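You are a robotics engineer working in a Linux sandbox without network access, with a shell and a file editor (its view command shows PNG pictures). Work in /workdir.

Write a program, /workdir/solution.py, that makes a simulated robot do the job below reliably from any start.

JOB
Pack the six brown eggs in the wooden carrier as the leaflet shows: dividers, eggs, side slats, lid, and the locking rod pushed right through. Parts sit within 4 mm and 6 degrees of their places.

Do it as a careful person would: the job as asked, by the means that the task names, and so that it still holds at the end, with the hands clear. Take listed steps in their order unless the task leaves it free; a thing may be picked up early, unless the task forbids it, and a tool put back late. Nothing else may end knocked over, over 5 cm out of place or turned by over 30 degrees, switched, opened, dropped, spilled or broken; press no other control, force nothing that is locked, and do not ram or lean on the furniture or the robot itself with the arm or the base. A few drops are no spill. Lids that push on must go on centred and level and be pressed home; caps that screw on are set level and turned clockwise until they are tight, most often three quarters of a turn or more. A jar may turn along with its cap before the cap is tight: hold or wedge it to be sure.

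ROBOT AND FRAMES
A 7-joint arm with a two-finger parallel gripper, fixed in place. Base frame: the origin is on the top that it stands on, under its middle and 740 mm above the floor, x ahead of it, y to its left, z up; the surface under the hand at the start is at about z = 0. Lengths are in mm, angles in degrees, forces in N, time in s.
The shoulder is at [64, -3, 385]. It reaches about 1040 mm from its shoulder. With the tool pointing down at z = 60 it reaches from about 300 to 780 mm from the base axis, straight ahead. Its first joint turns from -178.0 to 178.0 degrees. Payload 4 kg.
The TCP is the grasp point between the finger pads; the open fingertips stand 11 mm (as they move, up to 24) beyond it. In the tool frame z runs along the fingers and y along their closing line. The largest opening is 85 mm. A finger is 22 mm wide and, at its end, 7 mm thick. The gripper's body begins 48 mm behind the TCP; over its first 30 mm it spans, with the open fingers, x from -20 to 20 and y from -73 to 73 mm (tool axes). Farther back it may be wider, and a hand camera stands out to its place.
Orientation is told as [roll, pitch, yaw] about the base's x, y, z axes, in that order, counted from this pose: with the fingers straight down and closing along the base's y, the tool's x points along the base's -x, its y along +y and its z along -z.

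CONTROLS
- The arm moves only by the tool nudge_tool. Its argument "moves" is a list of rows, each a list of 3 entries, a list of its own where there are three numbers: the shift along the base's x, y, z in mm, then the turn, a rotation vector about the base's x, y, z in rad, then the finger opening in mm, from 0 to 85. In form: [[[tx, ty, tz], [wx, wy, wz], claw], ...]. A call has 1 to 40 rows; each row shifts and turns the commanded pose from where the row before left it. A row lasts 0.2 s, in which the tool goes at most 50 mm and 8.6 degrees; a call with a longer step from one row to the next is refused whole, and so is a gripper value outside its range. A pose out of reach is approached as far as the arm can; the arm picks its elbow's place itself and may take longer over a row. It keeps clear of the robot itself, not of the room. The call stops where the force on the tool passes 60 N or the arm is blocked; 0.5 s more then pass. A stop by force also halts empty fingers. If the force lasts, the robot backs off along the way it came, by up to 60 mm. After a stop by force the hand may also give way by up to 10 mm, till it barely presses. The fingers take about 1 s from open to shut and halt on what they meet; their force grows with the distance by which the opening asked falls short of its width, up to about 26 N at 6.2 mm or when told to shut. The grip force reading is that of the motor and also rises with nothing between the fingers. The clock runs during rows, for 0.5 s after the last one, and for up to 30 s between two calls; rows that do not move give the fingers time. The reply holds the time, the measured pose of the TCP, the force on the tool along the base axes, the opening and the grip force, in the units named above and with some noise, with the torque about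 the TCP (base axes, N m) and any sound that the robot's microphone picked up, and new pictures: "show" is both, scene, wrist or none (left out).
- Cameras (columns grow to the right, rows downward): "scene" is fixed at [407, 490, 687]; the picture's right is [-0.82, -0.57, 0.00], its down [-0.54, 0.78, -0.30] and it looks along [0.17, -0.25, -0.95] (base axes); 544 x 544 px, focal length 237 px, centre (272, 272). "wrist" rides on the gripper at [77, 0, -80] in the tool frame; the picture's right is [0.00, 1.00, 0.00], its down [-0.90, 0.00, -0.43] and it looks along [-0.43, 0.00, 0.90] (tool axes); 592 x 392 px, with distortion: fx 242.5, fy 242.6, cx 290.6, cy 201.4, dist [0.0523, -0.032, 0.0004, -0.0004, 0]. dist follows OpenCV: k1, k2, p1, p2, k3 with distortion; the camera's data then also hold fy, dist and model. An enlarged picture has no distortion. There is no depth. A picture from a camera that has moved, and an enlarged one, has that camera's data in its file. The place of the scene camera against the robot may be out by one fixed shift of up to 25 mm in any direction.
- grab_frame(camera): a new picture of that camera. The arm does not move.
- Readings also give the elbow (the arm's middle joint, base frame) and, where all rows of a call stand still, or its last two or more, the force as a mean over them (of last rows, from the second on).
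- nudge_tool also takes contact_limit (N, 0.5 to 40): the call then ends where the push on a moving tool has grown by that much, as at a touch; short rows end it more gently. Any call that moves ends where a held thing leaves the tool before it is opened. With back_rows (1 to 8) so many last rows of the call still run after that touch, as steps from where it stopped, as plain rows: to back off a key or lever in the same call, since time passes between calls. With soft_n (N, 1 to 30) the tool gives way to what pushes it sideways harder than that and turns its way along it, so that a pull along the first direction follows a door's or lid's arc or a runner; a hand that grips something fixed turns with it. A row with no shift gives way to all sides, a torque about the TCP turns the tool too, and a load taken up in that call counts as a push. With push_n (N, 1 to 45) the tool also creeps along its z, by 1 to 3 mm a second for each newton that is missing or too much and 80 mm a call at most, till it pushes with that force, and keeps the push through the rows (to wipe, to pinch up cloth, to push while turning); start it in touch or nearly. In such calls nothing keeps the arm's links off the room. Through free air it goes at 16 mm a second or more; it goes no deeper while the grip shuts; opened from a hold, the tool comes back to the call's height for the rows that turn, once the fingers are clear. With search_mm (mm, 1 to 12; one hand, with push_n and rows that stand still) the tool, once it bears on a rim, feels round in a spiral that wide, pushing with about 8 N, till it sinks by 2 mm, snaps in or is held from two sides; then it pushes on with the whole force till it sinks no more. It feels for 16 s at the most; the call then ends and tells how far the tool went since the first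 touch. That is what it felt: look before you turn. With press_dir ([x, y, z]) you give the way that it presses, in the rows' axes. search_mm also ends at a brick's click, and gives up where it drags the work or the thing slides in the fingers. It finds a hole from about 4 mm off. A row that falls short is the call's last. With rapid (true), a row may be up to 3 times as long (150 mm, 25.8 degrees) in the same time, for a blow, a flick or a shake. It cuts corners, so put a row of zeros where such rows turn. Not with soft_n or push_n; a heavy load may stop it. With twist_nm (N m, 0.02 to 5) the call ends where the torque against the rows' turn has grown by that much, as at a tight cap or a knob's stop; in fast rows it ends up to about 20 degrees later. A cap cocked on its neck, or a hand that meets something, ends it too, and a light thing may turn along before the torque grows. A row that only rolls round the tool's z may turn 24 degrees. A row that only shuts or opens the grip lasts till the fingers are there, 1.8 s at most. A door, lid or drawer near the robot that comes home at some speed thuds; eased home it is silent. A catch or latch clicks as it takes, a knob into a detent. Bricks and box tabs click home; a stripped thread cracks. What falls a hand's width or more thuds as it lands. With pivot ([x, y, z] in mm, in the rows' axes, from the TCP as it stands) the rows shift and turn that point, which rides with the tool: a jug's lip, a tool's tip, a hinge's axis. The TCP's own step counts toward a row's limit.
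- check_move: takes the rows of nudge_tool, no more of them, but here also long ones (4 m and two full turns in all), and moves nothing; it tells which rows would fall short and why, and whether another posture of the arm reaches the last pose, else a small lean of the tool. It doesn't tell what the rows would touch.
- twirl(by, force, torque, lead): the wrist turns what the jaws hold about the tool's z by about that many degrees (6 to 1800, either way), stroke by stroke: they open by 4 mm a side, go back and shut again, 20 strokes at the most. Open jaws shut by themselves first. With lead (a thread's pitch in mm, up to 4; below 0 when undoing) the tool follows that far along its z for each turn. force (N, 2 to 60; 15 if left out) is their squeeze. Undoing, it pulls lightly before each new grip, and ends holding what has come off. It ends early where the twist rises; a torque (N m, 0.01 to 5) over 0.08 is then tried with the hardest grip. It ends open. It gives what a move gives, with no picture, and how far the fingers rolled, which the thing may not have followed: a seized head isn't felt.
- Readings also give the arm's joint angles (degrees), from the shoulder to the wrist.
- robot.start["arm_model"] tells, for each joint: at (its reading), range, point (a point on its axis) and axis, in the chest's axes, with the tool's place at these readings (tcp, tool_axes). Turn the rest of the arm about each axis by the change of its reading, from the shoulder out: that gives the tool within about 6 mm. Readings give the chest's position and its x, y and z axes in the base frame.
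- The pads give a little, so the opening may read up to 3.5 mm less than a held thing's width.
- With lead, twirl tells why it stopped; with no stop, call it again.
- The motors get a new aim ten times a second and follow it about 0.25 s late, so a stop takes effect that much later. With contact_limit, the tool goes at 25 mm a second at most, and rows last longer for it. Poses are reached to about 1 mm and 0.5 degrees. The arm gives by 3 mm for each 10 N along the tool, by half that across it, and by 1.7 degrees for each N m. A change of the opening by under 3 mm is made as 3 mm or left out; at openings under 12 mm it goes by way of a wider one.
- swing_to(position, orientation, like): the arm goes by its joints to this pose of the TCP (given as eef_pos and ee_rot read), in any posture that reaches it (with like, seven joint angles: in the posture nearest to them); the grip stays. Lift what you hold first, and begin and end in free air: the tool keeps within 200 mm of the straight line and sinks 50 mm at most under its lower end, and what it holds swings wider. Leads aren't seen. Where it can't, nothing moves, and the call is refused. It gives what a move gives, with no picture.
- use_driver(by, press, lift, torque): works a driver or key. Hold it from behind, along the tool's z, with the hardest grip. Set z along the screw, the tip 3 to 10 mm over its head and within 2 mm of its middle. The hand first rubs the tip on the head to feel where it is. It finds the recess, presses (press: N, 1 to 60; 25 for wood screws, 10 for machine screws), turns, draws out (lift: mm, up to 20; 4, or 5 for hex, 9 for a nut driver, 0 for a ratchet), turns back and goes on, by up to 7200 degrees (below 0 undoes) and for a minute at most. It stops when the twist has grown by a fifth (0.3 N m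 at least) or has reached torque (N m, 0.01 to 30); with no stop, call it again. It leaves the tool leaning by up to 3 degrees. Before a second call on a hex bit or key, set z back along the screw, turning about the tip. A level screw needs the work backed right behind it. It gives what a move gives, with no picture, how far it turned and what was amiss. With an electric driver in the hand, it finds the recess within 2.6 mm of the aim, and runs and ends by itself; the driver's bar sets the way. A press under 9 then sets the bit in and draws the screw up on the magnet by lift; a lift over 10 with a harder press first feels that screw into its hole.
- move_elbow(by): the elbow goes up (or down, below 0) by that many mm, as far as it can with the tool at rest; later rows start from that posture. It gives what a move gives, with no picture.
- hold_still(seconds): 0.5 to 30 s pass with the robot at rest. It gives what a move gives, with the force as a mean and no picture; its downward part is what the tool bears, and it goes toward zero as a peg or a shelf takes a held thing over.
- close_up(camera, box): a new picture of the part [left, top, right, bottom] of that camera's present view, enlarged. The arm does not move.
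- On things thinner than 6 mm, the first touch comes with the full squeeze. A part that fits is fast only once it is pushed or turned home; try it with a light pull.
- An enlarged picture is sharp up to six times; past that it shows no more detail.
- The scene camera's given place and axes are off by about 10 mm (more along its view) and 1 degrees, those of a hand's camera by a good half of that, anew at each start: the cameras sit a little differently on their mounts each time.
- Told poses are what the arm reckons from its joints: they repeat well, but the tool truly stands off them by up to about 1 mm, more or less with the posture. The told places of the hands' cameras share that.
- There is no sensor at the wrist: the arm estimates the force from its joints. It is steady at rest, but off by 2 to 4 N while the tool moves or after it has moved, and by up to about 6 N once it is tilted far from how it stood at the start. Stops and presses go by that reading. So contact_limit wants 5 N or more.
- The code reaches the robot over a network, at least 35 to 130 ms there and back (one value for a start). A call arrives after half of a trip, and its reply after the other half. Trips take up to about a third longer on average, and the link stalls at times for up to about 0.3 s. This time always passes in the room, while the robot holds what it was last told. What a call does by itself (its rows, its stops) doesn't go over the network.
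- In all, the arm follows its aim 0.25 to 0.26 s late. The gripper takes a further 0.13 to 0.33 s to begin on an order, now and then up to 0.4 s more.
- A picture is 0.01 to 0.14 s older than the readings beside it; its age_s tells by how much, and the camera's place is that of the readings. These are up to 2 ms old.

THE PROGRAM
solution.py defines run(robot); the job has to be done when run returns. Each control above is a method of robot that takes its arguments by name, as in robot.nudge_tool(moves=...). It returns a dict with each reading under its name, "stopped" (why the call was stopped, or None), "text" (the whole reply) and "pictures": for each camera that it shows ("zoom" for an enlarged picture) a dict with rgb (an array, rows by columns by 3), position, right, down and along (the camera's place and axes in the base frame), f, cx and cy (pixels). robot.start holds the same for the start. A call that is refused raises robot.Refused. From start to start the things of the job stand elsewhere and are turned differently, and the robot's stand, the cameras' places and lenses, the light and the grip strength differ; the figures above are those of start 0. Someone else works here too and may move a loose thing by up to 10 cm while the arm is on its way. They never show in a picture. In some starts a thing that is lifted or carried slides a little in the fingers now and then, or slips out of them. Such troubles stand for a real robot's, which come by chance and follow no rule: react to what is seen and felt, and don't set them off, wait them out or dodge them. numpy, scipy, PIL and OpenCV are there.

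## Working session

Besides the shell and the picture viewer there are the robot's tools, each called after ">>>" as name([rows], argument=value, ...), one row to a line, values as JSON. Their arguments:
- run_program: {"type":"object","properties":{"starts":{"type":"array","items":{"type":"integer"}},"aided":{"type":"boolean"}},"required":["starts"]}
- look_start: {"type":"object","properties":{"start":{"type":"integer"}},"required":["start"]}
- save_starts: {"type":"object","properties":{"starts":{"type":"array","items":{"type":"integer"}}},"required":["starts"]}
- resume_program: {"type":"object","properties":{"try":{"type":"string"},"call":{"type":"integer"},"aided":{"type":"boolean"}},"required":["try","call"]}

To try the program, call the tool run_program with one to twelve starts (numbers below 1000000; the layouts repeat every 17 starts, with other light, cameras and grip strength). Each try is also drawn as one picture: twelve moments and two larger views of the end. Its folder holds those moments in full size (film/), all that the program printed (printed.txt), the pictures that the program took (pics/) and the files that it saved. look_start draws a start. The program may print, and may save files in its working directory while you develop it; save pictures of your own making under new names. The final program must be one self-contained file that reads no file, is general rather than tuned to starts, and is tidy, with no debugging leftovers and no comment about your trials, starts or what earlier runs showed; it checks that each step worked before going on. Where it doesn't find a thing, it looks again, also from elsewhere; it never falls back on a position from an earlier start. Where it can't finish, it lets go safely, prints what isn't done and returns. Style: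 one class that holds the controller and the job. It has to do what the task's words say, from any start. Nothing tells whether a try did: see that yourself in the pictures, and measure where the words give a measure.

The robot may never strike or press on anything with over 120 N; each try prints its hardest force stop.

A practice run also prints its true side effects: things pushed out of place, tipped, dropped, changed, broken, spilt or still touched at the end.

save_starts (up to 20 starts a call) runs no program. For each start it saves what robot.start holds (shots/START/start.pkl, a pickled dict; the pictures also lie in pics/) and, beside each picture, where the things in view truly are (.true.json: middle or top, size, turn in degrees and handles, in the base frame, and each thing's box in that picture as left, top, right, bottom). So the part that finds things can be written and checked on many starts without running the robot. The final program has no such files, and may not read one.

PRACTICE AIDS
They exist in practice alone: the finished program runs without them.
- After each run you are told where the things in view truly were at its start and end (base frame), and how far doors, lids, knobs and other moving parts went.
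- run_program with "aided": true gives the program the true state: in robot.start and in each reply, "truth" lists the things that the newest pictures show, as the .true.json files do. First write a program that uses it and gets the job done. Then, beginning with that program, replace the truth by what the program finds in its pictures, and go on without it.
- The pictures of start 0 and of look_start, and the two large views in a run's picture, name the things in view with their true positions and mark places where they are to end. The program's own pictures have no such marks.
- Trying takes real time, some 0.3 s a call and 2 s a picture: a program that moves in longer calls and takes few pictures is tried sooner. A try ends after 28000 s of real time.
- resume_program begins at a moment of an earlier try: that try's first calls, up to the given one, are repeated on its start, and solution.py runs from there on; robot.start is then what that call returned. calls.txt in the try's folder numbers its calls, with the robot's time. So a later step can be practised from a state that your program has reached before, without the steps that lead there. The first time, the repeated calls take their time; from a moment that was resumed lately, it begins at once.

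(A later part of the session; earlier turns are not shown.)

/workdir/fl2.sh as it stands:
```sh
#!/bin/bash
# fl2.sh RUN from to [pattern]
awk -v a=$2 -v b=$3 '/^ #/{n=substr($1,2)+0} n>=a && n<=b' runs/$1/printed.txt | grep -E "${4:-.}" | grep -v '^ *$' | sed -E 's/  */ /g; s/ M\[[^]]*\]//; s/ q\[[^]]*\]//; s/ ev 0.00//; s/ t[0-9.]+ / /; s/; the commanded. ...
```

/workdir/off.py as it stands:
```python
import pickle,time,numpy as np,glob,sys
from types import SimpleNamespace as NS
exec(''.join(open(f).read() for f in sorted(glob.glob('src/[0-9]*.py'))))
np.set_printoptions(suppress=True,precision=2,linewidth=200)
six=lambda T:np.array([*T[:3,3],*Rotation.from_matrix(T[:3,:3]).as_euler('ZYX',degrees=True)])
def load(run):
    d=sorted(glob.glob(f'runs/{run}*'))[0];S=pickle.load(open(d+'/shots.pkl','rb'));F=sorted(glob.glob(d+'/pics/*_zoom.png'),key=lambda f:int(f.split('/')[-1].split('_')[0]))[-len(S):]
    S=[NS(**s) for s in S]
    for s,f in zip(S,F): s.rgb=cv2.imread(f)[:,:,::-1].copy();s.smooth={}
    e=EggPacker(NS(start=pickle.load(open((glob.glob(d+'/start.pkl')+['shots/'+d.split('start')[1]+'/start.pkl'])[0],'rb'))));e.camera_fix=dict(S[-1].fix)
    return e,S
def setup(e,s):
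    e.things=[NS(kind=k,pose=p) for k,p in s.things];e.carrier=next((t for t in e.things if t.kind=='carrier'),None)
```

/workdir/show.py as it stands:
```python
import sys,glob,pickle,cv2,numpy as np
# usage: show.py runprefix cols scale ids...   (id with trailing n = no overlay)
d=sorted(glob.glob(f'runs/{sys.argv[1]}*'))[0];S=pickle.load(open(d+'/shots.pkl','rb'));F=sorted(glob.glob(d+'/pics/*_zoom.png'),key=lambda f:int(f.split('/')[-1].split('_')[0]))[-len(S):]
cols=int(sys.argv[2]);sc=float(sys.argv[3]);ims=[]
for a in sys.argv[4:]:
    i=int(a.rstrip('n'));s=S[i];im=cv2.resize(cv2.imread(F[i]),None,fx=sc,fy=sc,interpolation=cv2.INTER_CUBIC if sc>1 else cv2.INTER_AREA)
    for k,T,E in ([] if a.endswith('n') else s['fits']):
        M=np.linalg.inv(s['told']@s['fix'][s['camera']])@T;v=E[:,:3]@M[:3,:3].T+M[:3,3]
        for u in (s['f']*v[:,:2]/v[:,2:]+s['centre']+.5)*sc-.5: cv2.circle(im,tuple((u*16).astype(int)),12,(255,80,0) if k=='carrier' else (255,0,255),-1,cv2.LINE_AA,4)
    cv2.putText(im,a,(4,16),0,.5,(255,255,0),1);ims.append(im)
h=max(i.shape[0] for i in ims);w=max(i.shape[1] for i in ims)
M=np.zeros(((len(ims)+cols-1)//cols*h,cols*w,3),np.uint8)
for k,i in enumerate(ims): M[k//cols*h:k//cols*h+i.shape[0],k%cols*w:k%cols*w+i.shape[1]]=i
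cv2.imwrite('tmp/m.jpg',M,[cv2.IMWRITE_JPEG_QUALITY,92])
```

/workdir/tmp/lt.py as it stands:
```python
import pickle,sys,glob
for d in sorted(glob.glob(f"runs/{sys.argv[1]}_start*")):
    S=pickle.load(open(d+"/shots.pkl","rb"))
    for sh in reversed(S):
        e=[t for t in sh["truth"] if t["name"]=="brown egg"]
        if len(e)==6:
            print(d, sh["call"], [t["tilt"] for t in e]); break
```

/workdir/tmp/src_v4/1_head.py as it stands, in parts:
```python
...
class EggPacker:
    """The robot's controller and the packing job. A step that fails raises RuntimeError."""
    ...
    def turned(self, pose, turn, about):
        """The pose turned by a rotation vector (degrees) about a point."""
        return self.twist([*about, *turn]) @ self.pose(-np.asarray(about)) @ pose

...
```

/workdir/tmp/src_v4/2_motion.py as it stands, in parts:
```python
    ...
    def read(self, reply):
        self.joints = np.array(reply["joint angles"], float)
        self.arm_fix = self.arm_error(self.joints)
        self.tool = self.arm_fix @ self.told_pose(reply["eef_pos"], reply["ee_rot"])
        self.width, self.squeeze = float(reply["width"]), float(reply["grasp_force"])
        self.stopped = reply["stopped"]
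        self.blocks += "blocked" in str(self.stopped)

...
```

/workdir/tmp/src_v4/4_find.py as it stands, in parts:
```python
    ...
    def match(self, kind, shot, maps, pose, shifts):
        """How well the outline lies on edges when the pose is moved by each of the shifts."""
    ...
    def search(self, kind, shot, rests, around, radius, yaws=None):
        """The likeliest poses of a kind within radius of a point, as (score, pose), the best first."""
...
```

>>> run_program(starts=[115,149,142,143,144,145,146,147], aided=true)

```text
start 115: the program ran to its end; ended at 1547 s after 938 calls; force stops 0; side effects: none; picture: runs/039_start115/film.png
truly, at the start (base frame, mm): egg carrier middle [487.0, 75.0, 64.0], turned 68.0 degrees; long divider middle [300.0, -199.0, 24.0], turned 43.0 degrees; short divider middle [354.0, -258.0, 24.0], turned 43.0 degrees; side slat middle [273.0, -169.0, 26.0], turned 43.0 degrees; short divider middle [327.0, -228.0, 24.0], turned 43.0 degrees; side slat middle [246.0, -140.0, 26.0], turned 43.0 degrees; brown egg middle [665.0, 166.0, 37.0], turned 55.0 degrees; brown egg middle [708.0, 227.0, 37.0], turned 55.0 degrees; brown egg middle [752.0, 288.0, 37.0], turned 55.0 degrees; brown egg middle [726.0, 123.0, 37.0], turned 55.0 degrees; brown egg middle [770.0, 184.0, 37.0], turned 55.0 degrees; brown egg middle [813.0, 245.0, 37.0], turned 55.0 degrees; carrier lid middle [604.0, 343.0, 15.0], turned 42.0 degrees; locking rod middle [225.0, 14.0, 28.0], turned -48.0 degrees; carrier leaflet middle [281.0, 326.0, 133.0], turned 48.0 degrees
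truly, at the end (base frame, mm): egg carrier middle [487.0, 75.0, 64.0], turned 68.0 degrees; carrier lid middle [488.0, 75.0, 87.0], turned 68.0 degrees; locking rod middle [486.0, 71.0, 109.0], turned 158.0 degrees; carrier leaflet middle [281.0, 326.0, 133.0], turned 48.0 degrees; rod rest middle [224.0, 13.0, 15.0], turned 42.0 degrees; egg board middle [739.0, 205.0, 7.0], turned 55.0 degrees; slotted board middle [300.0, -199.0, 9.0], turned 43.0 degrees

start 149: the program ran to its end; ended at 1131 s after 708 calls; force stops 0; side effects: none; picture: runs/039_start149/film.png
truly, at the start (base frame, mm): egg carrier middle [487.0, 74.0, 64.0], turned 68.0 degrees; long divider middle [300.0, -199.0, 24.0], turned 43.0 degrees; short divider middle [354.0, -258.0, 24.0], turned 43.0 degrees; side slat middle [273.0, -169.0, 26.0], turned 43.0 degrees; short divider middle [327.0, -228.0, 24.0], turned 43.0 degrees; side slat middle [246.0, -140.0, 26.0], turned 43.0 degrees; brown egg middle [665.0, 166.0, 37.0], turned 55.0 degrees; brown egg middle [708.0, 227.0, 37.0], turned 55.0 degrees; brown egg middle [752.0, 288.0, 37.0], turned 55.0 degrees; brown egg middle [726.0, 122.0, 37.0], turned 55.0 degrees; brown egg middle [770.0, 184.0, 37.0], turned 55.0 degrees; brown egg middle [813.0, 245.0, 37.0], turned 55.0 degrees; carrier lid middle [604.0, 343.0, 15.0], turned 42.0 degrees; locking rod middle [225.0, 14.0, 28.0], turned -48.0 degrees; carrier leaflet middle [281.0, 326.0, 133.0], turned 48.0 degrees; rod rest middle [224.0, 14.0, 15.0], turned 42.0 degrees
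truly, at the end (base frame, mm): egg carrier middle [487.0, 75.0, 64.0], turned 68.0 degrees; side slat middle [431.0, 98.0, 56.0], turned 68.0 degrees; carrier lid middle [487.0, 75.0, 87.0], turned 68.0 degrees; locking rod middle [486.0, 71.0, 109.0], turned 158.0 degrees; carrier leaflet middle [281.0, 326.0, 133.0], turned 48.0 degrees; rod rest middle [224.0, 14.0, 15.0], turned 42.0 degrees; egg board middle [739.0, 205.0, 7.0], turned 55.0 degrees; slotted board middle [300.0, -199.0, 9.0], turned 43.0 degrees

start 142: the program ran to its end; ended at 1219 s after 762 calls; force stops 0; side effects: none; picture: runs/039_start142/film.png
truly, at the start (base frame, mm): egg carrier middle [486.0, 70.0, 64.0], turned 47.0 degrees; long divider middle [350.0, -117.0, 24.0], turned 25.0 degrees; short divider middle [384.0, -189.0, 24.0], turned 25.0 degrees; side slat middle [333.0, -81.0, 26.0], turned 25.0 degrees; short divider middle [367.0, -153.0, 24.0], turned 25.0 degrees; side slat middle [316.0, -45.0, 26.0], turned 25.0 degrees; brown egg middle [673.0, 204.0, 37.0], turned 47.0 degrees; brown egg middle [724.0, 259.0, 37.0], turned 47.0 degrees; brown egg middle [776.0, 314.0, 37.0], turned 47.0 degrees; brown egg middle [728.0, 153.0, 37.0], turned 47.0 degrees; brown egg middle [779.0, 208.0, 37.0], turned 47.0 degrees; brown egg middle [830.0, 262.0, 37.0], turned 47.0 degrees; carrier lid middle [563.0, 315.0, 15.0], turned 50.0 degrees; locking rod middle [237.0, 13.0, 28.0], turned -30.0 degrees; slotted board middle [350.0, -117.0, 9.0], turned 25.0 degrees
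truly, at the end (base frame, mm): egg carrier middle [486.0, 70.0, 64.0], turned 47.0 degrees; side slat middle [443.0, 111.0, 56.0], turned 47.0 degrees; carrier lid middle [486.0, 70.0, 87.0], turned 46.0 degrees; locking rod middle [483.0, 67.0, 109.0], turned 136.0 degrees; carrier leaflet middle [291.0, 348.0, 133.0], turned 44.0 degrees; rod rest middle [236.0, 12.0, 15.0], turned 61.0 degrees; slotted board middle [350.0, -118.0, 9.0], turned 25.0 degrees; egg board middle [751.0, 233.0, 7.0], turned 47.0 degrees

start 143: the program ran to its end; ended at 1254 s after 787 calls; force stops 0; side effects: none; picture: runs/039_start143/film.png
truly, at the start (base frame, mm): egg carrier middle [493.0, 37.0, 64.0], turned 73.0 degrees; long divider middle [341.0, -186.0, 24.0], turned 50.0 degrees; short divider middle [402.0, -237.0, 24.0], turned 50.0 degrees; side slat middle [310.0, -160.0, 26.0], turned 50.0 degrees; short divider middle [372.0, -211.0, 24.0], turned 50.0 degrees; side slat middle [279.0, -134.0, 26.0], turned 50.0 degrees; brown egg middle [655.0, 153.0, 37.0], turned 50.0 degrees; brown egg middle [703.0, 210.0, 37.0], turned 50.0 degrees; brown egg middle [751.0, 268.0, 37.0], turned 50.0 degrees; brown egg middle [713.0, 105.0, 37.0], turned 50.0 degrees; brown egg middle [761.0, 163.0, 37.0], turned 50.0 degrees; brown egg middle [808.0, 221.0, 37.0], turned 50.0 degrees; carrier lid middle [622.0, 341.0, 15.0], turned 43.0 degrees; locking rod middle [165.0, -91.0, 28.0], turned -44.0 degrees; slotted board middle [341.0, -186.0, 9.0], turned 50.0 degrees
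truly, at the end (base frame, mm): egg carrier middle [492.0, 37.0, 64.0], turned 73.0 degrees; side slat middle [435.0, 55.0, 56.0], turned 73.0 degrees; carrier lid middle [493.0, 37.0, 87.0], turned 73.0 degrees; locking rod middle [492.0, 34.0, 109.0], turned 163.0 degrees; carrier leaflet middle [297.0, 287.0, 133.0], turned 45.0 degrees; slotted board middle [341.0, -186.0, 9.0], turned 50.0 degrees; egg board middle [731.0, 186.0, 7.0], turned 50.0 degrees; rod rest middle [164.0, -92.0, 15.0], turned 46.0 degrees

start 144: the program ran to its end; ended at 2396 s after 1358 calls; force stops 0; side effects: none; picture: runs/039_start144/film.png
truly, at the start (base frame, mm): egg carrier middle [470.0, 81.0, 64.0], turned 24.0 degrees; long divider middle [319.0, -140.0, 24.0], turned 29.0 degrees; short divider middle [358.0, -210.0, 24.0], turned 29.0 degrees; side slat middle [299.0, -106.0, 26.0], turned 29.0 degrees; short divider middle [338.0, -175.0, 24.0], turned 29.0 degrees; side slat middle [279.0, -71.0, 26.0], turned 29.0 degrees; brown egg middle [642.0, 147.0, 37.0], turned 49.0 degrees; brown egg middle [691.0, 203.0, 37.0], turned 49.0 degrees; brown egg middle [741.0, 259.0, 37.0], turned 49.0 degrees; brown egg middle [698.0, 97.0, 37.0], turned 49.0 degrees; brown egg middle [748.0, 153.0, 37.0], turned 49.0 degrees; brown egg middle [797.0, 210.0, 37.0], turned 49.0 degrees; carrier lid middle [626.0, 390.0, 15.0], turned 21.0 degrees; locking rod middle [227.0, 25.0, 28.0], turned -43.0 degrees; carrier leaflet middle [238.0, 292.0, 133.0], turned 49.0 degrees; egg board middle [719.0, 178.0, 7.0], turned 49.0 degrees
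truly, at the end (base frame, mm): egg carrier middle [470.0, 81.0, 64.0], turned 24.0 degrees; side slat middle [494.0, 27.0, 56.0], turned 24.0 degrees; carrier lid middle [470.0, 80.0, 87.0], turned 24.0 degrees; locking rod middle [465.0, 80.0, 109.0], turned 114.0 degrees; carrier leaflet middle [238.0, 292.0, 133.0], turned 49.0 degrees; rod rest middle [226.0, 25.0, 15.0], turned 47.0 degrees; egg board middle [719.0, 178.0, 7.0], turned 49.0 degrees; slotted board middle [319.0, -141.0, 9.0], turned 29.0 degrees

start 145: the program ran to its end; ended at 1208 s after 737 calls; force stops 0; side effects: none; picture: runs/039_start145/film.png
truly, at the start (base frame, mm): egg carrier middle [450.0, 64.0, 64.0], turned 34.0 degrees; long divider middle [363.0, -175.0, 24.0], turned 48.0 degrees; short divider middle [423.0, -228.0, 24.0], turned 48.0 degrees; side slat middle [334.0, -148.0, 26.0], turned 48.0 degrees; short divider middle [393.0, -201.0, 24.0], turned 48.0 degrees; side slat middle [304.0, -122.0, 26.0], turned 48.0 degrees; brown egg middle [658.0, 158.0, 37.0], turned 51.0 degrees; brown egg middle [705.0, 217.0, 37.0], turned 51.0 degrees; brown egg middle [752.0, 275.0, 37.0], turned 51.0 degrees; brown egg middle [716.0, 111.0, 37.0], turned 51.0 degrees; brown egg middle [763.0, 170.0, 37.0], turned 51.0 degrees; brown egg middle [810.0, 228.0, 37.0], turned 51.0 degrees; carrier lid middle [655.0, 364.0, 15.0], turned 39.0 degrees; locking rod middle [226.0, -111.0, 28.0], turned -41.0 degrees; carrier leaflet middle [338.0, 353.0, 133.0], turned 38.0 degrees; egg board middle [734.0, 193.0, 7.0], turned 51.0 degrees
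truly, at the end (base frame, mm): egg carrier middle [515.0, -6.0, 64.0], turned 35.0 degrees; side slat middle [549.0, -55.0, 56.0], turned 35.0 degrees; carrier lid middle [515.0, -6.0, 87.0], turned 35.0 degrees; locking rod middle [511.0, -9.0, 109.0], turned 125.0 degrees; slotted board middle [364.0, -175.0, 9.0], turned 48.0 degrees; rod rest middle [225.0, -111.0, 15.0], turned 49.0 degrees; egg board middle [734.0, 193.0, 7.0], turned 51.0 degrees; carrier leaflet middle [338.0, 353.0, 133.0], turned 38.0 degrees

start 146: the program ran to its end; ended at 1517 s after 878 calls; force stops 0; side effects: none; picture: runs/039_start146/film.png
truly, at the start (base frame, mm): egg carrier middle [488.0, 32.0, 64.0], turned 47.0 degrees; long divider middle [332.0, -226.0, 24.0], turned 44.0 degrees; short divider middle [388.0, -283.0, 24.0], turned 44.0 degrees; side slat middle [304.0, -197.0, 26.0], turned 44.0 degrees; short divider middle [360.0, -254.0, 24.0], turned 44.0 degrees; side slat middle [276.0, -169.0, 26.0], turned 44.0 degrees; brown egg middle [692.0, 107.0, 37.0], turned 45.0 degrees; brown egg middle [745.0, 160.0, 37.0], turned 45.0 degrees; brown egg middle [798.0, 212.0, 37.0], turned 45.0 degrees; brown egg middle [745.0, 53.0, 37.0], turned 45.0 degrees; brown egg middle [798.0, 106.0, 37.0], turned 45.0 degrees; brown egg middle [851.0, 159.0, 37.0], turned 45.0 degrees; carrier lid middle [685.0, 340.0, 15.0], turned 53.0 degrees; locking rod middle [227.0, -60.0, 28.0], turned -21.0 degrees; carrier leaflet middle [386.0, 352.0, 133.0], turned 50.0 degrees
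truly, at the end (base frame, mm): egg carrier middle [489.0, 32.0, 64.0], turned 47.0 degrees; side slat middle [445.0, 74.0, 56.0], turned 47.0 degrees; carrier lid middle [490.0, 32.0, 87.0], turned 47.0 degrees; locking rod middle [486.0, 29.0, 109.0], turned 136.0 degrees; carrier leaflet middle [386.0, 352.0, 133.0], turned 50.0 degrees; rod rest middle [226.0, -61.0, 15.0], turned 69.0 degrees; slotted board middle [332.0, -226.0, 9.0], turned 44.0 degrees; egg board middle [771.0, 133.0, 7.0], turned 45.0 degrees

start 147: the program ran to its end; ended at 1282 s after 792 calls; force stops 0; side effects: none; picture: runs/039_start147/film.png
truly, at the start (base frame, mm): egg carrier middle [495.0, 8.0, 64.0], turned 24.0 degrees; long divider middle [337.0, -190.0, 24.0], turned 56.0 degrees; short divider middle [403.0, -235.0, 24.0], turned 56.0 degrees; side slat middle [304.0, -168.0, 26.0], turned 56.0 degrees; short divider middle [370.0, -213.0, 24.0], turned 56.0 degrees; side slat middle [271.0, -145.0, 26.0], turned 56.0 degrees; brown egg middle [690.0, 117.0, 37.0], turned 57.0 degrees; brown egg middle [730.0, 180.0, 37.0], turned 57.0 degrees; brown egg middle [771.0, 243.0, 37.0], turned 57.0 degrees; brown egg middle [753.0, 76.0, 37.0], turned 57.0 degrees; brown egg middle [793.0, 139.0, 37.0], turned 57.0 degrees; brown egg middle [834.0, 202.0, 37.0], turned 57.0 degrees; carrier lid middle [621.0, 311.0, 15.0], turned 46.0 degrees; locking rod middle [186.0, -72.0, 28.0], turned -52.0 degrees; slotted board middle [337.0, -190.0, 9.0], turned 56.0 degrees
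truly, at the end (base frame, mm): egg carrier middle [496.0, 8.0, 64.0], turned 24.0 degrees; side slat middle [472.0, 63.0, 56.0], turned 23.0 degrees; carrier lid middle [496.0, 7.0, 87.0], turned 24.0 degrees; locking rod middle [492.0, 6.0, 109.0], turned 114.0 degrees; carrier leaflet middle [276.0, 265.0, 133.0], turned 43.0 degrees; slotted board middle [337.0, -190.0, 9.0], turned 56.0 degrees; egg board middle [762.0, 159.0, 7.0], turned 57.0 degrees; rod rest middle [186.0, -73.0, 15.0], turned 38.0 degrees
```

```bash
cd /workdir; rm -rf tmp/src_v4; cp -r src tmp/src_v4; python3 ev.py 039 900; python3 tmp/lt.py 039
```

```text
039_start115/printed.txt +long109 +short145 +short187 +egg279 +egg324 +egg367 +egg411 SLIP@428z135 [685,57,20]y-71t110 +egg523 STAND531 REFUSED swing_to {'position': [692.8, 229.6, 194.6], 'orient STAND580 STAND616 +egg694 +slat789 +slat828 +lid862 +rod937 DONE
039_start142/printed.txt +long120 REFUSED swing_to {'position': [469.8, -20.3, 194.7], 'orient REFUSED swing_to {'position': [473.0, -16.1, 194.8], 'orient REFUSED swing_to {'position': [552.4, -32.7, 317.2], 'orient REFUSED swing_to {'position': [475.4, -11.7, 194.7], 'orient REFUSED swing_to {'position': [556.6, -16.2, 317.7], 'orient REFUSED swing_to {'position': [478.5, -2.5, 194.7], 'orienta REFUSED swing_to {'position': [560.3, 0.6, 318.2], 'orientat REFUSED swing_to {'position': [449.1, 64.4, 194.7], 'orienta REFUSED swing_to {'position': [566.0, 34.6, 319.2], 'orienta REFUSED swing_to {'position': [448.4, 65.3, 194.7], 'orienta REFUSED swing_to {'position': [554.2, 232.4, 325.8], 'orient REFUSED swing_to {'position': [446.9, 66.7, 194.7], 'orienta +short186 +short229 +egg284 +egg330 +egg377 +egg423 +egg470 +egg514 +slat596 +slat636 +lid679 +rod761 DONE
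039_start143/printed.txt +long114 +short149 +short190 +egg244 +egg289 +egg330 +egg375 +egg420 +egg465 +egg528 +slat601 +slat653 +lid698 +rod786 DONE
039_start144/printed.txt +long126 SLIP@139z83 [443,69,175]y-66t180 +short227 +short270 SLIP@294z131 [663,127,34]y1t91 +egg375 +egg417 +egg460 +egg504 SLIP@518z134 [696,202,32]y125t82 STAND559 STAND597 +egg706 STAND714 T720:is no longer where was. T747:is no longer where was. T777:has rolled away. T802:is no longer where was. STAND833 [696,202,101]y125t82 T865:has rolled away. T901:fingers missed it. STAND933 [636,146,102]y59t79 STAND964 STAND999 STAND1028 +egg1133 +slat1202 +slat1246 +lid1285 +rod1357 DONE
039_start145/printed.txt CAL False [-4.02  2.14 -0.2   0.26 -0.06  0.57] [449.13  67. +long155 +short190 +short228 +egg283 +egg325 +egg368 +egg410 +egg455 +egg500 +slat570 +slat611 +lid654 +rod736 DONE
039_start146/printed.txt +long120 +short154 +short192 +egg242 +egg285 +egg327 +egg372 +egg450 SLIP@465z135 [747,54,36]y160t29 T520:fingers missed it. [749,53,35]y162t40 STAND548 +egg660 +slat729 +slat767 +lid805 +rod877 DONE
039_start147/printed.txt +long122 +short163 +short202 +egg263 +egg306 +egg383 +egg428 +egg477 +egg554 +slat623 +slat664 +lid709 +rod791 DONE
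039_start149/printed.txt +long111 +short147 +short187 +egg239 +egg283 +egg327 +egg373 +egg421 +egg465 +slat542 +slat581 +lid626 +rod707 DONE
runs/039_start115 937 [2, 1, 3, 2, 2, 1]
runs/039_start142 761 [2, 1, 3, 3, 2, 0]
runs/039_start143 786 [1, 2, 0, 1, 0, 1]
runs/039_start144 1357 [3, 1, 2, 2, 1, 3]
runs/039_start145 736 [3, 1, 1, 3, 2, 1]
runs/039_start146 877 [2, 1, 1, 2, 2, 1]
runs/039_start147 791 [4, 4, 2, 2, 2, 3]
runs/039_start149 707 [3, 1, 2, 2, 2, 1]
```

```bash
cd /workdir && awk '/^ #/{n=substr($1,2)+0} n>=130 && n<=178' runs/039_start142/printed.txt | grep -E '^ #|REFUSED' | sed -E 's/  */ /g; s/ M\[[^]]*\]//; s/ F\[[^]]*\]//; s/, /,/g' | cut -c1-330
```

```text
 #130 nudge t248.8 p[345.4,-164.0,42.5] r[0.1,21.9,-154.8] w24.1 g0.0 q[-12,67,52,138,-105,70,175] 
 #131 nudge t250.5 p[345.4,-164.0,42.4] r[0.1,21.9,-154.8] w4.0 g31.5 q[-12,67,52,138,-105,69,175] 
 #132 nudge t252.4 p[344.6,-163.8,82.8] r[0.1,21.9,-154.8] w4.0 g30.9 q[-11,59,56,139,-98,67,170] 
 #133 nudge t254.6 p[345.3,-164.0,194.8] r[0.1,21.9,-154.8] w4.0 g31.7 q[0,38,70,137,-73,62,149] 
 #134 nudge t257.5 p[416.1,-47.5,195.0] r[0.2,21.9,-154.9] w4.0 g31.2 q[27,37,70,138,-82,53,128] 
REFUSED swing_to {'position': [469.8,-20.3,194.7],'orientation': [0.0,22.0,179.5],'like': [-3.790647490800704,23.6647582699219,0.0,132.8508867929599,-38.80843802126637,1.9706240015001129,41.8914427732644]} it found no way there; nothing moved
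 #136 nudge t259.3 p[469.4,-20.2,194.1] r[0.0,22.0,179.6] w4.0 g31.1 q[45,41,72,134,-88,43,90] 
REFUSED swing_to {'position': [473.0,-16.1,194.8],'orientation': [-0.0,22.0,176.7],'like': [-1.8581762204705934,23.873204240491283,0.0,132.35671110099153,17.262104246443926,1.8820729195163608,-18.601240923 it found no way there; nothing moved
 #138 nudge t260.9 p[469.1,-20.2,267.3] r[0.0,22.1,179.6] w4.0 g31.3 q[55,32,85,129,-66,44,70] 
REFUSED swing_to {'position': [552.4,-32.7,317.2],'orientation': [2.4,39.9,180.0],'like': [-3.8060383253737764,12.65722751185771,0.0,127.3642238309969,-66.1,0.0,70.4]} it found no way there; nothing moved
 #140 nudge t262.5 p[473.0,-17.3,194.6] r[0.0,22.2,176.7] w4.0 g31.2 q[46,41,71,134,-88,41,85] 
REFUSED swing_to {'position': [475.4,-11.7,194.7],'orientation': [-0.0,22.0,173.8],'like': [0.07429504985951864,24.082397395156647,0.0,131.8617092975803,46.9119723201122,3.215887494975192,-52.6651060154209 it found no way there; nothing moved
 #142 nudge t264.1 p[472.4,-16.2,267.4] r[0.1,22.2,176.8] w4.0 g31.3 q[57,32,84,128,-65,43,65] 
REFUSED swing_to {'position': [556.6,-16.2,317.7],'orientation': [-1.0,40.1,176.5],'like': [-1.8816389959435884,12.968862179460226,0.0,126.90882591699567,-65.4,0.0,65.30000000000001]} it found no way there; nothing moved
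 #144 nudge t265.7 p[475.2,-12.6,194.5] r[0.1,21.8,174.0] w4.0 g31.6 q[48,41,71,133,-87,39,79] 
REFUSED swing_to {'position': [478.5,-2.5,194.7],'orientation': [-0.0,22.0,168.1],'like': [3.9392375905197383,24.503012723698742,0.0,130.869157698279,59.91526248781321,6.791315795632357,-74.48161673395896] it found no way there; nothing moved
 #146 nudge t267.2 p[475.4,-12.4,267.6] r[0.2,21.9,174.1] w4.0 g31.6 q[59,33,85,127,-64,43,59] 
REFUSED swing_to {'position': [560.3,0.6,318.2],'orientation': [-4.6,40.1,173.0],'like': [0.059701385585408905,13.280185452928697,0.0,126.45089373760419,-64.1,0.0,59.80000000000001]} it found no way there; nothing moved
 #148 nudge t268.8 p[478.4,-3.3,194.5] r[0.1,21.9,168.3] w4.0 g31.2 q[52,42,72,132,-85,37,68] 
REFUSED swing_to {'position': [449.1,64.4,194.7],'orientation': [-0.0,21.9,136.6],'like': [25.196421564150967,26.869007890823738,0.0,125.3434395557949,48.15259351547934,27.851743222134843,-111.716936396199 it found no way there; nothing moved
 #150 nudge t270.4 p[478.2,-3.3,267.6] r[0.1,22.0,168.3] w4.0 g31.2 q[62,35,86,127,-62,42,49] 
REFUSED swing_to {'position': [566.0,34.6,319.2],'orientation': [-11.4,39.2,166.1],'like': [3.9076838871664923,13.896877288063841,0.0,125.53508632977473,-62.7,0.0,49.69999999999999]} it found no way there; nothing moved
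 #152 nudge t272.4 p[448.9,64.2,194.4] r[0.0,22.2,136.7] w4.0 g31.6 q[76,58,86,127,-66,47,2] 
REFUSED swing_to {'position': [448.4,65.3,194.7],'orientation': [-0.0,25.6,136.7],'like': [28.321459923935226,27.59060016183743,0.0,126.90003815748635,57.13238517398548,29.271499023627513,-123.285134525129 it found no way there; nothing moved
 #157 nudge t274.4 p[448.8,63.9,267.2] r[0.0,22.2,136.8] w4.0 g31.3 q[80,53,97,122,-53,55,-4] 
REFUSED swing_to {'position': [554.2,232.4,325.8],'orientation': [-38.6,19.2,137.6],'like': [25.177907587586233,17.274591158825196,0.0,120.32378908007883,-53.4,0.0,-4.099999999999994]} it found no way there; nothing moved
 #159 nudge t276.0 p[448.3,64.4,194.7] r[0.1,25.6,136.7] w4.0 g31.2 q[79,60,87,128,-68,44,1] 
REFUSED swing_to {'position': [446.9,66.7,194.7],'orientation': [-0.0,29.8,136.6],'like': [32.081317525489254,28.833095607387538,0.0,128.51461834468077,65.64852251348589,31.974176113031632,-135.25562238146 it found no way there; nothing moved
 #164 nudge t278.2 p[448.7,64.6,275.2] r[0.1,25.6,136.7] w4.0 g31.8 q[84,55,99,123,-52,53,-5] 
 #165 swing t284.0 p[532.9,255.9,324.3] r[-38.8,18.1,139.6] w4.0 g31.5 q[25,16,-3,121,-55,0,-6] 
 #166 swing t290.5 p[533.0,255.6,323.9] r[-38.8,18.2,139.6] w4.0 g31.1 q[25,16,-2,121,-55,-1,-6] 
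 #167 swing t300.1 p[446.6,67.2,194.6] r[0.0,29.9,136.6] w4.0 g31.1 q[33,28,1,128,65,31,-134] 
 #171 nudge t305.9 p[445.8,67.3,83.7] r[0.0,29.9,136.6] w4.0 g30.8 q[30,48,-2,129,100,31,-175] 
 #175 nudge t307.3 p[446.2,67.1,77.6] r[0.0,29.9,136.6] w4.0 g31.4 q[26,49,-8,129,101,35,-175] 
 #176 nudge t308.4 p[445.9,66.8,77.3] r[0.0,29.9,136.6] w4.0 g31.5 q[26,49,-8,129,101,35,-175] 
 #177 nudge t309.6 p[446.0,67.0,77.2] r[0.0,29.9,136.6] w4.0 g31.0 q[26,49,-8,129,101,35,-175] 
 #178 nudge t310.7 p[447.2,66.7,76.9] r[0.0,29.9,136.6] w4.0 g31.3 q[25,49,-8,129,101,35,-175] 
```

```bash
cd /workdir && ./fl2.sh 039_start144 700 905 'TRUTH|Trouble|STAND|fit egg|noted|FIND' 150 | head -90
```

```text
 fit egg [191,193,195,196] see_eggs sup 0.9 d[-0.1 -0.6 -1.1 -0.0 -0.6 2.1 ] -> [534.7 77.0 33.8 23.5 -0.8 2.1] 
FIND egg 0
 fit egg [197,198] study_egg sup 0.4 d[1.5 -0.1 0.7 0.2 12.4 5.8] -> [692.3 204.3 35.1 55.7 23.7 23.8 ] 
 fit egg [197,198] study_egg sup 0.4 d[0.3 -0.6 0.3 0.1 1.8 8.2] -> [693.1 204.2 35. 56.6 25.3 32.4 ] 
 fit egg [197,198] study_egg sup 0.4 d[-0.6 0.5 3.8 0.1 7.4 3.4] -> [689.6 204.2 31.2 -126.2 -19.0 166.1] 
 fit egg [197,198] study_egg sup 0.4 d[-0.0 -0.0 -0.1 0. 0.3 -1.7] -> [689.8 204.2 31.2 -126.1 -19.4 164.4] 
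STAND_EGG call 714
FIND board 0
 fit egg [199] approach sup 0.4 ev 0.2 d[-0.2 -0.9 -1.3 -0. -0.7 0.4] -> [692.7 203.3 33.6 56.2 24.7 32.6] 
Trouble with the egg: it is no longer where it was.
 noted board [718.7 177.0 0.3 48.5 0.0 -0.0]
 noted egg [692.1 201.7 35.7 48.1 -8.4 2.1]
FIND egg 4
 fit egg [205] approach sup 0.2 ev 0.2 d[0.5 3.0 -0.0 0. 0. -0. ] -> [691.7 204.7 36.1 17.3 -6.2 6.1] 
Trouble with the egg: it is no longer where it was.
 noted board [719.1 177.3 0.6 48.5 0. -0.0]
 noted egg [690.5 202.7 35.3 48.5 -1.8 13.4]
FIND egg 4
 fit egg [211,212] study_egg sup 0.4 d[-0.8 -0.6 0.0 -0.3 -7.7 7.2] -> [690.4 201.6 35.2 46.4 -9.3 20.9] 
 fit egg [211,212] study_egg sup 0.3 d[0.2 0.0 -0.8 -0.3 10.7 -3.3] -> [690.4 202.1 34.5 49.9 0.9 17.3] 
 fit egg [211,212] study_egg sup 0.3 d[0.7 -0.1 4.1 -0.1 4.0 -3.8] -> [689.6 202.8 31.3 -130.3 -2.0 162.7] 
 fit egg [211,212] study_egg sup 0.3 d[-0.2 -0.1 1.8 0.2 4.0 5.6] -> [689.4 203.2 29.5 -129.4 -5.9 168.3] 
Trouble with the egg: it has rolled away.
 noted board [718.8 177.4 0.4 48.5 0.0 -0.0]
 noted egg [692.5 201.9 36.1 48.2 -7.5 3.3]
FIND egg 4
 fit egg [218] approach sup 0.2 ev 0.2 d[2.8 1.2 -0.0 -0. 0. -0. ] -> [694.8 204.0 36.5 17.4 -4.7 6.7] 
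Trouble with the egg: it is no longer where it was.
 noted board [718.7 177.5 0.4 48.5 0.0 -0.0]
 noted egg [690.8 202.6 35.0 48.8 -1.1 12.0]
FIND egg 4
 fit egg [224,225] study_egg sup 0.3 d[-0.8 -0. -0.7 -0.1 -10.3 3.4] -> [690.1 202.1 34.3 46.5 -11.2 15.7] 
 fit egg [224,225] study_egg sup 0.4 d[0.1 0.2 -1.0 -0.5 12.0 -6.3] -> [690.0 202.7 33.4 49.2 0.4 9.2] 
 fit egg [224,225] study_egg sup 0.2 d[0.6 0.1 4.6 -0.1 4.4 -2.5] -> [689.6 203.0 30.5 -130.0 -3.1 165.4 ] 
 fit egg [224,225] study_egg sup 0.3 d[-0.1 -0.0 1.3 0.1 4.4 4.2 ] -> [689.4 203.2 29.1 -129.1 -7.5 169.5 ] 
STAND_EGG call 833
FIND board 0
 fit egg [226] approach sup 0.4 d[0.6 0.0 -0.6 -0. 1.5 -0.3] -> [690.3 203.3 32.7 49.4 1.9 8.8] 
 fit egg [227] approach sup 0.5 d[0.2 -0.4 -0.6 -0.0 2.0 -0.4] -> [690.7 203.3 32.1 49.7 4. 8.4] 
 TRUTH brown egg [696,202,101] 125.0 82
 fit egg [228,229] stand_egg sup 0.4 d[0.1 -0.4 1.5 0.1 13.1 2.7] -> [691.4 203.1 103.3 51.8 17.0 11.4] hand [-0.6 -0.1 -16.0 -90.8 13.5 2.0]
 TRUTH brown egg [636,144,32] 60.0 77
 fit egg [230,231] study_egg sup 0.3 d[-0.3 1.2 -3.5 -0.0 -0.3 2.0] -> [641.9 146.4 33.9 -77.0 -0.2 2.0] 
 fit egg [230,231] study_egg sup 0.3 d[-0.6 -0.0 -1.0 -0.0 -7.5 0.7] -> [641.7 147.0 32.9 -77.4 -7.7 2.8 ] 
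 fit egg [230,231] study_egg sup 0.2 d[-2.3 1.0 0.7 -0.2 11.4 -3.2] -> [642.3 143.6 36.7 103.1 -11.6 176.7] 
 fit egg [230,231] study_egg sup 0.2 d[0.4 0.1 0.7 -0.1 5.2 -3.4] -> [642.4 144.2 36.0 103.6 -16.8 173.1] 
Trouble with the egg: it has rolled away.
 noted board [718.9 177.2 0.7 48.5 0.0 -0.0]
 noted egg [641.2 146.2 36.3 49.0 -7.1 -6.5]
FIND egg 4
 fit egg [237] approach sup 0.4 ev 0.4 d[0.5 -0. -0.0 -0. -0. 0. ] -> [641.7 146.3 36.4 14.2 -9.6 -1.3] 
 fit egg [238] approach sup 0.5 ev 0.4 d[-0.2 0.4 -0.0 0. 0. 0. ] -> [641.4 146.7 36.3 14.2 -9.6 -1.3] 
Trouble with the egg: the fingers missed it.
```

```bash
cd /workdir && cat > tmp/sw.py <<'EOF'
import sys,pickle,glob,re; sys.path.insert(0,'/workdir')
exec(open('off.py').read())
p=EggPacker(NS(start=pickle.load(open('runs/038_start149/start.pkl','rb'))))
T0=p.tool.copy()
def fk(q):
    arm=np.eye(4)
    for (pt,ax,z),a in zip(p.joint_model,q): arm=arm@p.turned(np.eye(4),ax*(a-z),pt)
    return arm@T0
def dev(a,b):
    P=[fk(a+s*(b-a)) for s in np.linspace(0,1,9)]
    z0,z1=P[0][:3,2],P[-1][:3,2]
    up=P[0][2,:3]
    tilt=max(np.degrees(np.arccos(np.clip(x[2,:3]@up,-1,1))) for x in P)-np.degrees(np.arccos(np.clip(P[-1][2,:3]@up,-1,1)))
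    sag=min(P[0][2,3],P[-1][2,3])-min(x[2,3] for x in P)
    off=max(np.linalg.norm(x[:3,3]-(P[0][:3,3]+s*(P[-1][:3,3]-P[0][:3,3]))) for s,x in zip(np.linspace(0,1,9),P))
    return tilt,sag,off
acc=[];ref=[]
for f in sorted(glob.glob('runs/03[4-9]*/printed.txt')):
    q=None;hold=False
    for l in open(f):
        if l.startswith('REFUSED swing') and q is not None:
            m=re.search(r"'like': \[([^\]]*)",l); v=[float(x) for x in m[1].split(' it')[0].split(',') if x.strip() not in ('','-')]
            if len(v)==7: ref.append((f[5:17],hold,np.round(dev(q,np.array(v))),q[2]))
        m=re.match(r' #(\d+) (\w+).* g([\d.]+) q\[([^\]]*)',l)
        if m:
            n=np.array(eval(m[4]),float)
            if m[2]=='swing' and q is not None and hold and abs(q[2])>20: acc.append((*dev(q,n),q[2],f[5:17],m[1]))
            q=n;hold=float(m[3])>8
for r in ref: print(r)
A=np.array([a[:4] for a in acc]);print(len(A),np.percentile(np.abs(A),[50,90,99,100],axis=0))
for a in sorted(acc,key=lambda a:-a[2])[:6]: print(np.round(a[:4]),a[4:])
EOF
python3 tmp/sw.py; awk '/^ #/{n=substr($1,2)+0} n>=120 && n<=145' runs/034_start125/printed.txt | grep -E '^ #|REFUSED' | sed -E 's/  */ /g; s/ M\[[^]]*\]//; s/ F\[[^]]*\]//; s/, /,/g' | cut -c1-130 | tail -16
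```

```text
('034_start120', True, array([ 18.,  52., 130.]), np.float64(-2.0))
('036_start115', True, array([15., 25., 88.]), np.float64(-1.0))
('036_start115', True, array([ 20.,  25., 122.]), np.float64(1.0))
('036_start115', True, array([  9.,   9., 122.]), np.float64(-2.0))
('036_start115', True, array([ 37.,  30., 215.]), np.float64(2.0))
('036_start115', True, array([  6.,  14., 177.]), np.float64(-2.0))
('039_start115', True, array([ 21., 103., 234.]), np.float64(0.0))
('039_start142', True, array([14., 42., 81.]), np.float64(70.0))
('039_start142', True, array([ 22.,  48., 125.]), np.float64(72.0))
('039_start142', True, array([ 0., 32., 54.]), np.float64(85.0))
('039_start142', True, array([ 25.,  46., 141.]), np.float64(71.0))
('039_start142', True, array([ 0., 31., 53.]), np.float64(84.0))
('039_start142', True, array([ 25.,  43., 143.]), np.float64(71.0))
('039_start142', True, array([ 0., 35., 56.]), np.float64(85.0))
('039_start142', True, array([ 26.,  46., 131.]), np.float64(72.0))
('039_start142', True, array([ 0., 37., 61.]), np.float64(86.0))
('039_start142', True, array([ 23.,  38., 155.]), np.float64(86.0))
('039_start142', True, array([  0.,  76., 112.]), np.float64(97.0))
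('039_start142', True, array([ 25.,  41., 169.]), np.float64(87.0))
2 [[  2.21  72.38  90.95  92.  ]
 [  3.99  84.59 117.18  97.6 ]
 [  4.38  87.34 123.09  98.86]
 [  4.43  87.65 123.74  99.  ]]
[  0.  88. 124.  99.] ('039_start142', '165')
[  4.  57.  58. -85.] ('034_start125', '122')
 #123 swing t274.2 p[475.4,-83.3,195.2] r[0.3,21.9,171.0] w4.0 g17.1 q[-11,24,0,130,-18,3,21] 
 #124 swing t277.3 p[479.5,-73.4,194.7] r[0.0,22.2,168.0] w4.0 g18.1 q[-9,24,0,130,20,2,-23] 
 #125 swing t279.5 p[483.0,-62.4,194.5] r[0.1,21.9,165.3] w4.0 g18.0 q[-5,25,0,129,39,4,-47] 
 #126 swing t281.2 p[484.8,-51.2,195.1] r[0.1,21.8,162.4] w4.0 g17.6 q[-2,25,1,129,45,6,-59] 
 #127 swing t282.8 p[486.2,-38.7,195.1] r[0.3,22.2,159.7] w4.0 g17.4 q[1,25,1,128,55,8,-74] 
 #128 swing t284.5 p[481.6,-1.3,195.0] r[0.2,21.8,151.1] w4.0 g17.7 q[10,26,1,127,53,15,-89] 
 #129 swing t285.9 p[465.2,37.9,195.3] r[0.1,22.2,142.4] w4.0 g17.9 q[20,26,1,126,51,22,-103] 
 #130 swing t287.1 p[448.2,64.9,194.8] r[0.3,22.1,136.5] w4.0 g17.8 q[26,27,1,125,46,28,-110] 
 #134 nudge t293.3 p[448.7,64.2,82.2] r[-0.1,22.1,136.3] w4.0 g17.9 q[47,48,30,128,61,-1,-132] 
 #138 nudge t295.0 p[448.8,64.1,76.2] r[-0.1,22.1,136.3] w4.0 g17.4 q[48,50,31,128,60,-3,-132] 
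 #139 nudge t296.2 p[448.5,65.1,76.0] r[-0.1,22.1,136.3] w4.0 g17.6 q[48,50,31,128,60,-3,-132] 
 #140 nudge t299.2 p[448.8,65.3,45.4] r[-0.2,22.2,136.3] w4.0 g17.6 q[52,58,38,128,59,-11,-135] 
 #141 nudge t300.9 p[448.7,65.3,43.9] r[-0.2,22.2,136.2] w14.1 g0.1 q[53,58,38,128,59,-12,-135] 
 #142 nudge t302.7 p[437.9,75.2,81.5] r[-0.2,22.2,136.2] w14.1 g0.0 q[50,48,31,129,62,-2,-135] 
 #143 nudge t304.7 p[437.0,75.9,195.2] r[0.1,22.1,136.4] w14.1 g0.1 q[27,26,0,126,48,28,-114] 
 #144 swing t305.9 p[448.2,105.8,209.9] r[-0.2,24.9,136.2] w14.1 g0.0 q[33,26,0,122,46,34,-117] 
```

```bash
cd /workdir && python3 show.py 039_start144 4 0.6 197 198 199 205 226 230 231 237; cat src/4_find.py | sed -n 95,251p
```

```text
            middle = (*self.shapes[kind].middle, 1)
            if all(np.linalg.norm((pose - other) @ middle) > 25 or pose[:3, 2] @ other[:3, 2] < 0.8
                   for _, other in kept):
                kept.append((score, pose))
                if len(kept) == count:
                    break
        return kept

    def view_of(self, point, radius, distance, tilt, turn=0.0, aside=0.0):
        """A picture of all that lies within radius of a point."""
        frame = self.pose(point, self.bearing_of(point) + turn)
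        self.travel(self.viewpoint(self.apply(frame, (0, aside, 0)), self.yaw_of(frame), distance, tilt, SEARCH_Z))
        return self.shoot(self.circle(point, radius, 2)[:, :3])

    def survey(self, turn):
        """Pictures of the whole table from high above, each with the point at its middle."""
        tiles = []
        for radius, bearings in ((690, (35, 10, -15, -40)), (460, (-55, -20, 15)), (240, (5, -50))):
            for bearing in bearings:
                point = self.apply(self.pose((*self.shoulder[:2], 20), bearing + turn / 2), (radius + 2 * turn, 0, 0))
                tiles.append((self.view_of(point, 175, 480, 10, turn), point))
        return tiles

    def polish(self, kind, pose, shots, maps, fallen):
        """Tries the poses that look much alike in the first picture against them all."""
        ray = self.apply(pose, self.shapes[kind].middle) - self.camera_of(shots[0])[:3, 3] if fallen else np.eye(3)[2]
        grid = np.mgrid[-6:7:3, -6:7:3, -24:25:4] if fallen else np.mgrid[-24:25:3, -24:25:3, 0:1]
        shifts = grid.reshape(3, -1).T @ np.array([(1, 0, 0), (0, 1, 0), ray / ray[2]])
        rounds = [product(range(-36, 37, 9), range(-40, 41, 20), [0]), product((0, -4, 4), (0, -8, 8), (0, -2, 2))]
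        for turns in rounds if fallen else [product([0], [0], (0, -1.5, 1.5, -3, 3))]:
            axes = np.array([np.cross(ray, pose[:3, 0]), pose[:3, 0], ray])
            axes /= np.linalg.norm(axes, axis=1)[:, None]
            best = []
            for turn in turns:
                trial = self.turned(pose, turn @ axes, self.apply(pose, self.shapes[kind].middle))
                scores = sum(self.match(kind, shot, each, trial, shifts) for shot, each in zip(shots, maps))
                best.append((scores.max(), self.pose(shifts[scores.argmax()]) @ trial))
            pose = max(best, key=lambda each: each[0])[1]
        return pose

    def inspect(self, kind, point, rests):
        """Looks closely at a place, and notes the things of that kind that the pictures bear out."""
        if not self.held:
            self.grip(OPEN)
        # Views from several sides agree only once the camera has been calibrated on the carrier.
        sides = [(30, 0), (10, -110), (10, 110)] if self.carrier else [(30, 0)]
        shots = [self.view_of(point, 135, 340, tilt, 0, aside) for tilt, aside in sides]
        maps, fallen = [self.edge_maps(kind, shot, 3) for shot in shots], len(rests) > 1
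        found = self.search(kind, shots[0], rests if self.carrier else SEEMING_RESTS, point, 150)
        poses = [self.polish(kind, pose, shots, maps, fallen) for _, pose in found]
        spread = (5, 5, 0.5, 0.05, 0.05, 3) if self.carrier else (8, 8, 10, 1, 1, 3)
        if fallen:
            poses += [self.upended(kind, pose) for pose in poses
                      if kind in DIVIDERS or (kind == "egg" and pose[2, 2] < 0.6)]
            if kind == "rod":
                poses += [self.carrier.pose @ self.rod_seat(*each) for each in product(range(-17, 112, 8), (-9, 0.7))]
            spread = (4, 4, 4, 25, 25, 0.01) if kind == "egg" else (4, 4, 4, 10, 4, 4)
        self.note([(kind, pose) for pose in poses], shots, spread)
        for holder in self.loose(kind) if kind in PLACES else ():
            guesses = [(part, holder.pose @ self.pose(place))
                       for part, place in product(HOLDERS, PLACES[kind]) if HOLDERS[part] == kind]
            self.note(guesses, shots, (10, 1, 0.3, 10, 0.05, 1) if kind == "rack" else (2, 2, 1, 8, 8, 0.01), 0.72)

    def upended(self, kind, pose):
        return pose @ self.pose(2 * self.shapes[kind].middle, 0, 180)

    def evidence(self, thing, shots):
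        """How well the pictures bear out a thing, from 0 to 1: by an outline of its own, and by its colour inside."""
        body = self.apply(thing.pose, self.shapes[thing.kind].body)
        if self.carrier and not self.threaded(thing) and min(body[:, 2].min(), self.gap(body, thing)) < -1.5:
            return 0.0
        if thing.kind == "rod":
            body = self.apply(thing.pose, KNOB)
        found, inside, expected = [], [], 0
        for shot in shots:
            edges = self.outline(thing.kind, (self.inv(thing.pose) @ self.camera_of(shot))[:3, 3], rim=True)
            expected += len(edges)
            points = self.apply(thing.pose, edges[:, :3])
            others = self.edge_mask(shot, [other for other in self.things if other is not thing], 1.3)
            edges = edges[self.unhidden(shot, points, thing) & ~self.sample(shot, others, points)]
            if len(edges):
                scan = self.scan_edges(thing.kind, edges, thing.pose, shot, 1.5)
                offset, weight, fall = self.nearest_edges(scan)
                in_place = np.abs(offset - self.bloom * fall) < 0.6 + 0.5 * scan.scale
                found += list(in_place * np.minimum(weight / 0.6, 1))
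            colours = cv2.GaussianBlur(shot.rgb.astype(np.float32), (0, 0), 0.9)
            worth = self.colour_map("knob" if thing.kind == "rod" else thing.kind, colours)
            if thing.kind in (*DIVIDERS, "egg"):
                rough = maximum_filter(np.hypot(*np.gradient(np.log(colours.sum(2) + 120))), 5) > 0.06
                worth = worth * (~rough | self.edge_mask(shot, [thing], 4))
            inside += list(self.sample(shot, worth, body[self.unhidden(shot, body, thing)]))
        return sum(found) / max(len(found), 0.35 * expected) * sum(inside) / (len(inside) + 1)

    def note(self, guesses, shots, spread, doubt=1.0):
        """Fits each guess (kind, pose) to the pictures, and adds the best ones to the known things.

        The evidence that they need is scaled by the doubt, which is less for the places of a holder.
        """
        found = []
        for kind, pose in guesses:
            thing = self.thing(kind, pose)
            for span in (1.3 * max(spread[:3]), 3):
                thing.pose = self.fit(thing, shots, spread, span)[0]
            # In a close match the longer thing wins (a short divider also fits a long one), then the upright one.
            bonus = self.shapes[kind].high[0] / 100 + 0.05 * thing.pose[2, 2]
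            found.append((self.evidence(thing, shots) * (1 + bonus), thing))
        for _, thing in sorted(found, key=lambda each: -each[0]):
            if self.missing(thing.kind) and self.evidence(thing, shots) > doubt * LEAST_EVIDENCE[thing.kind]:
                self.things.append(thing)

    def loose(self, kind):
        return [thing for thing in self.things if thing.kind == kind and thing.seat is None]

    def missing(self, kind):
        return sum(thing.kind == kind for thing in self.things) < COUNTS[kind]

    def forget(self, things):
        self.things = [thing for thing in self.things if all(thing is not other for other in things)]

    def follow_leads(self, kind, tiles, rests):
        """Inspects the places that look most like that kind in these pictures, until none of it is missing."""
        if self.missing(kind):
            found = [each for shot, point in tiles for each in self.search(kind, shot, rests, point, 300)]
            visited = [self.middle_of(thing) for thing in self.loose(kind)]
            for _, pose in self.distinct(kind, found, COUNTS[kind] + 3):
                point = self.apply(pose, self.shapes[kind].middle)
                if self.missing(kind) and all(np.linalg.norm(point - other) > 30 for other in visited):
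                    self.inspect(kind, point, rests)
                    visited += [point] + [self.middle_of(thing) for thing in self.loose(kind)]

    def find(self, kind, last_seen=()):
        """The unpacked thing of a kind to take next: one that lies in the carrier, else the nearest upright one.

        What is missing is sought where it was last seen, then all over the table.
        """
        rests = RESTS[kind] if last_seen else RESTS[kind][:1]
        for index, point in enumerate(last_seen):
            if self.missing(kind) and all(np.linalg.norm(point - other) > 30 for other in last_seen[:index]):
                self.inspect(kind, point, rests)
        for turn in (0, 30, -30):
            if not self.missing(kind) or turn and self.loose(kind) and not last_seen:
                break
            if turn or last_seen or not self.tiles:
                self.tiles = self.survey(turn)
            if kind in HOLDERS:
                self.follow_leads(HOLDERS[kind], self.tiles, RESTS[HOLDERS[kind]])
            self.follow_leads(kind, self.tiles, RESTS[kind] if turn else rests)
        if not self.loose(kind):
            raise RuntimeError(f"no {NAMES[kind]} was found")
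        return min(self.loose(kind), key=lambda thing: (not self.in_carrier(thing), self.lean_of(thing.pose) > 20,
                                                        np.linalg.norm(thing.pose[:2, 3] - self.shoulder[:2])))

    def in_carrier(self, thing):
        if self.carrier is None:
            return False
        return (np.abs(self.apply(self.inv(self.carrier.pose), self.middle_of(thing))[:2]) < (95, 70)).all()
```

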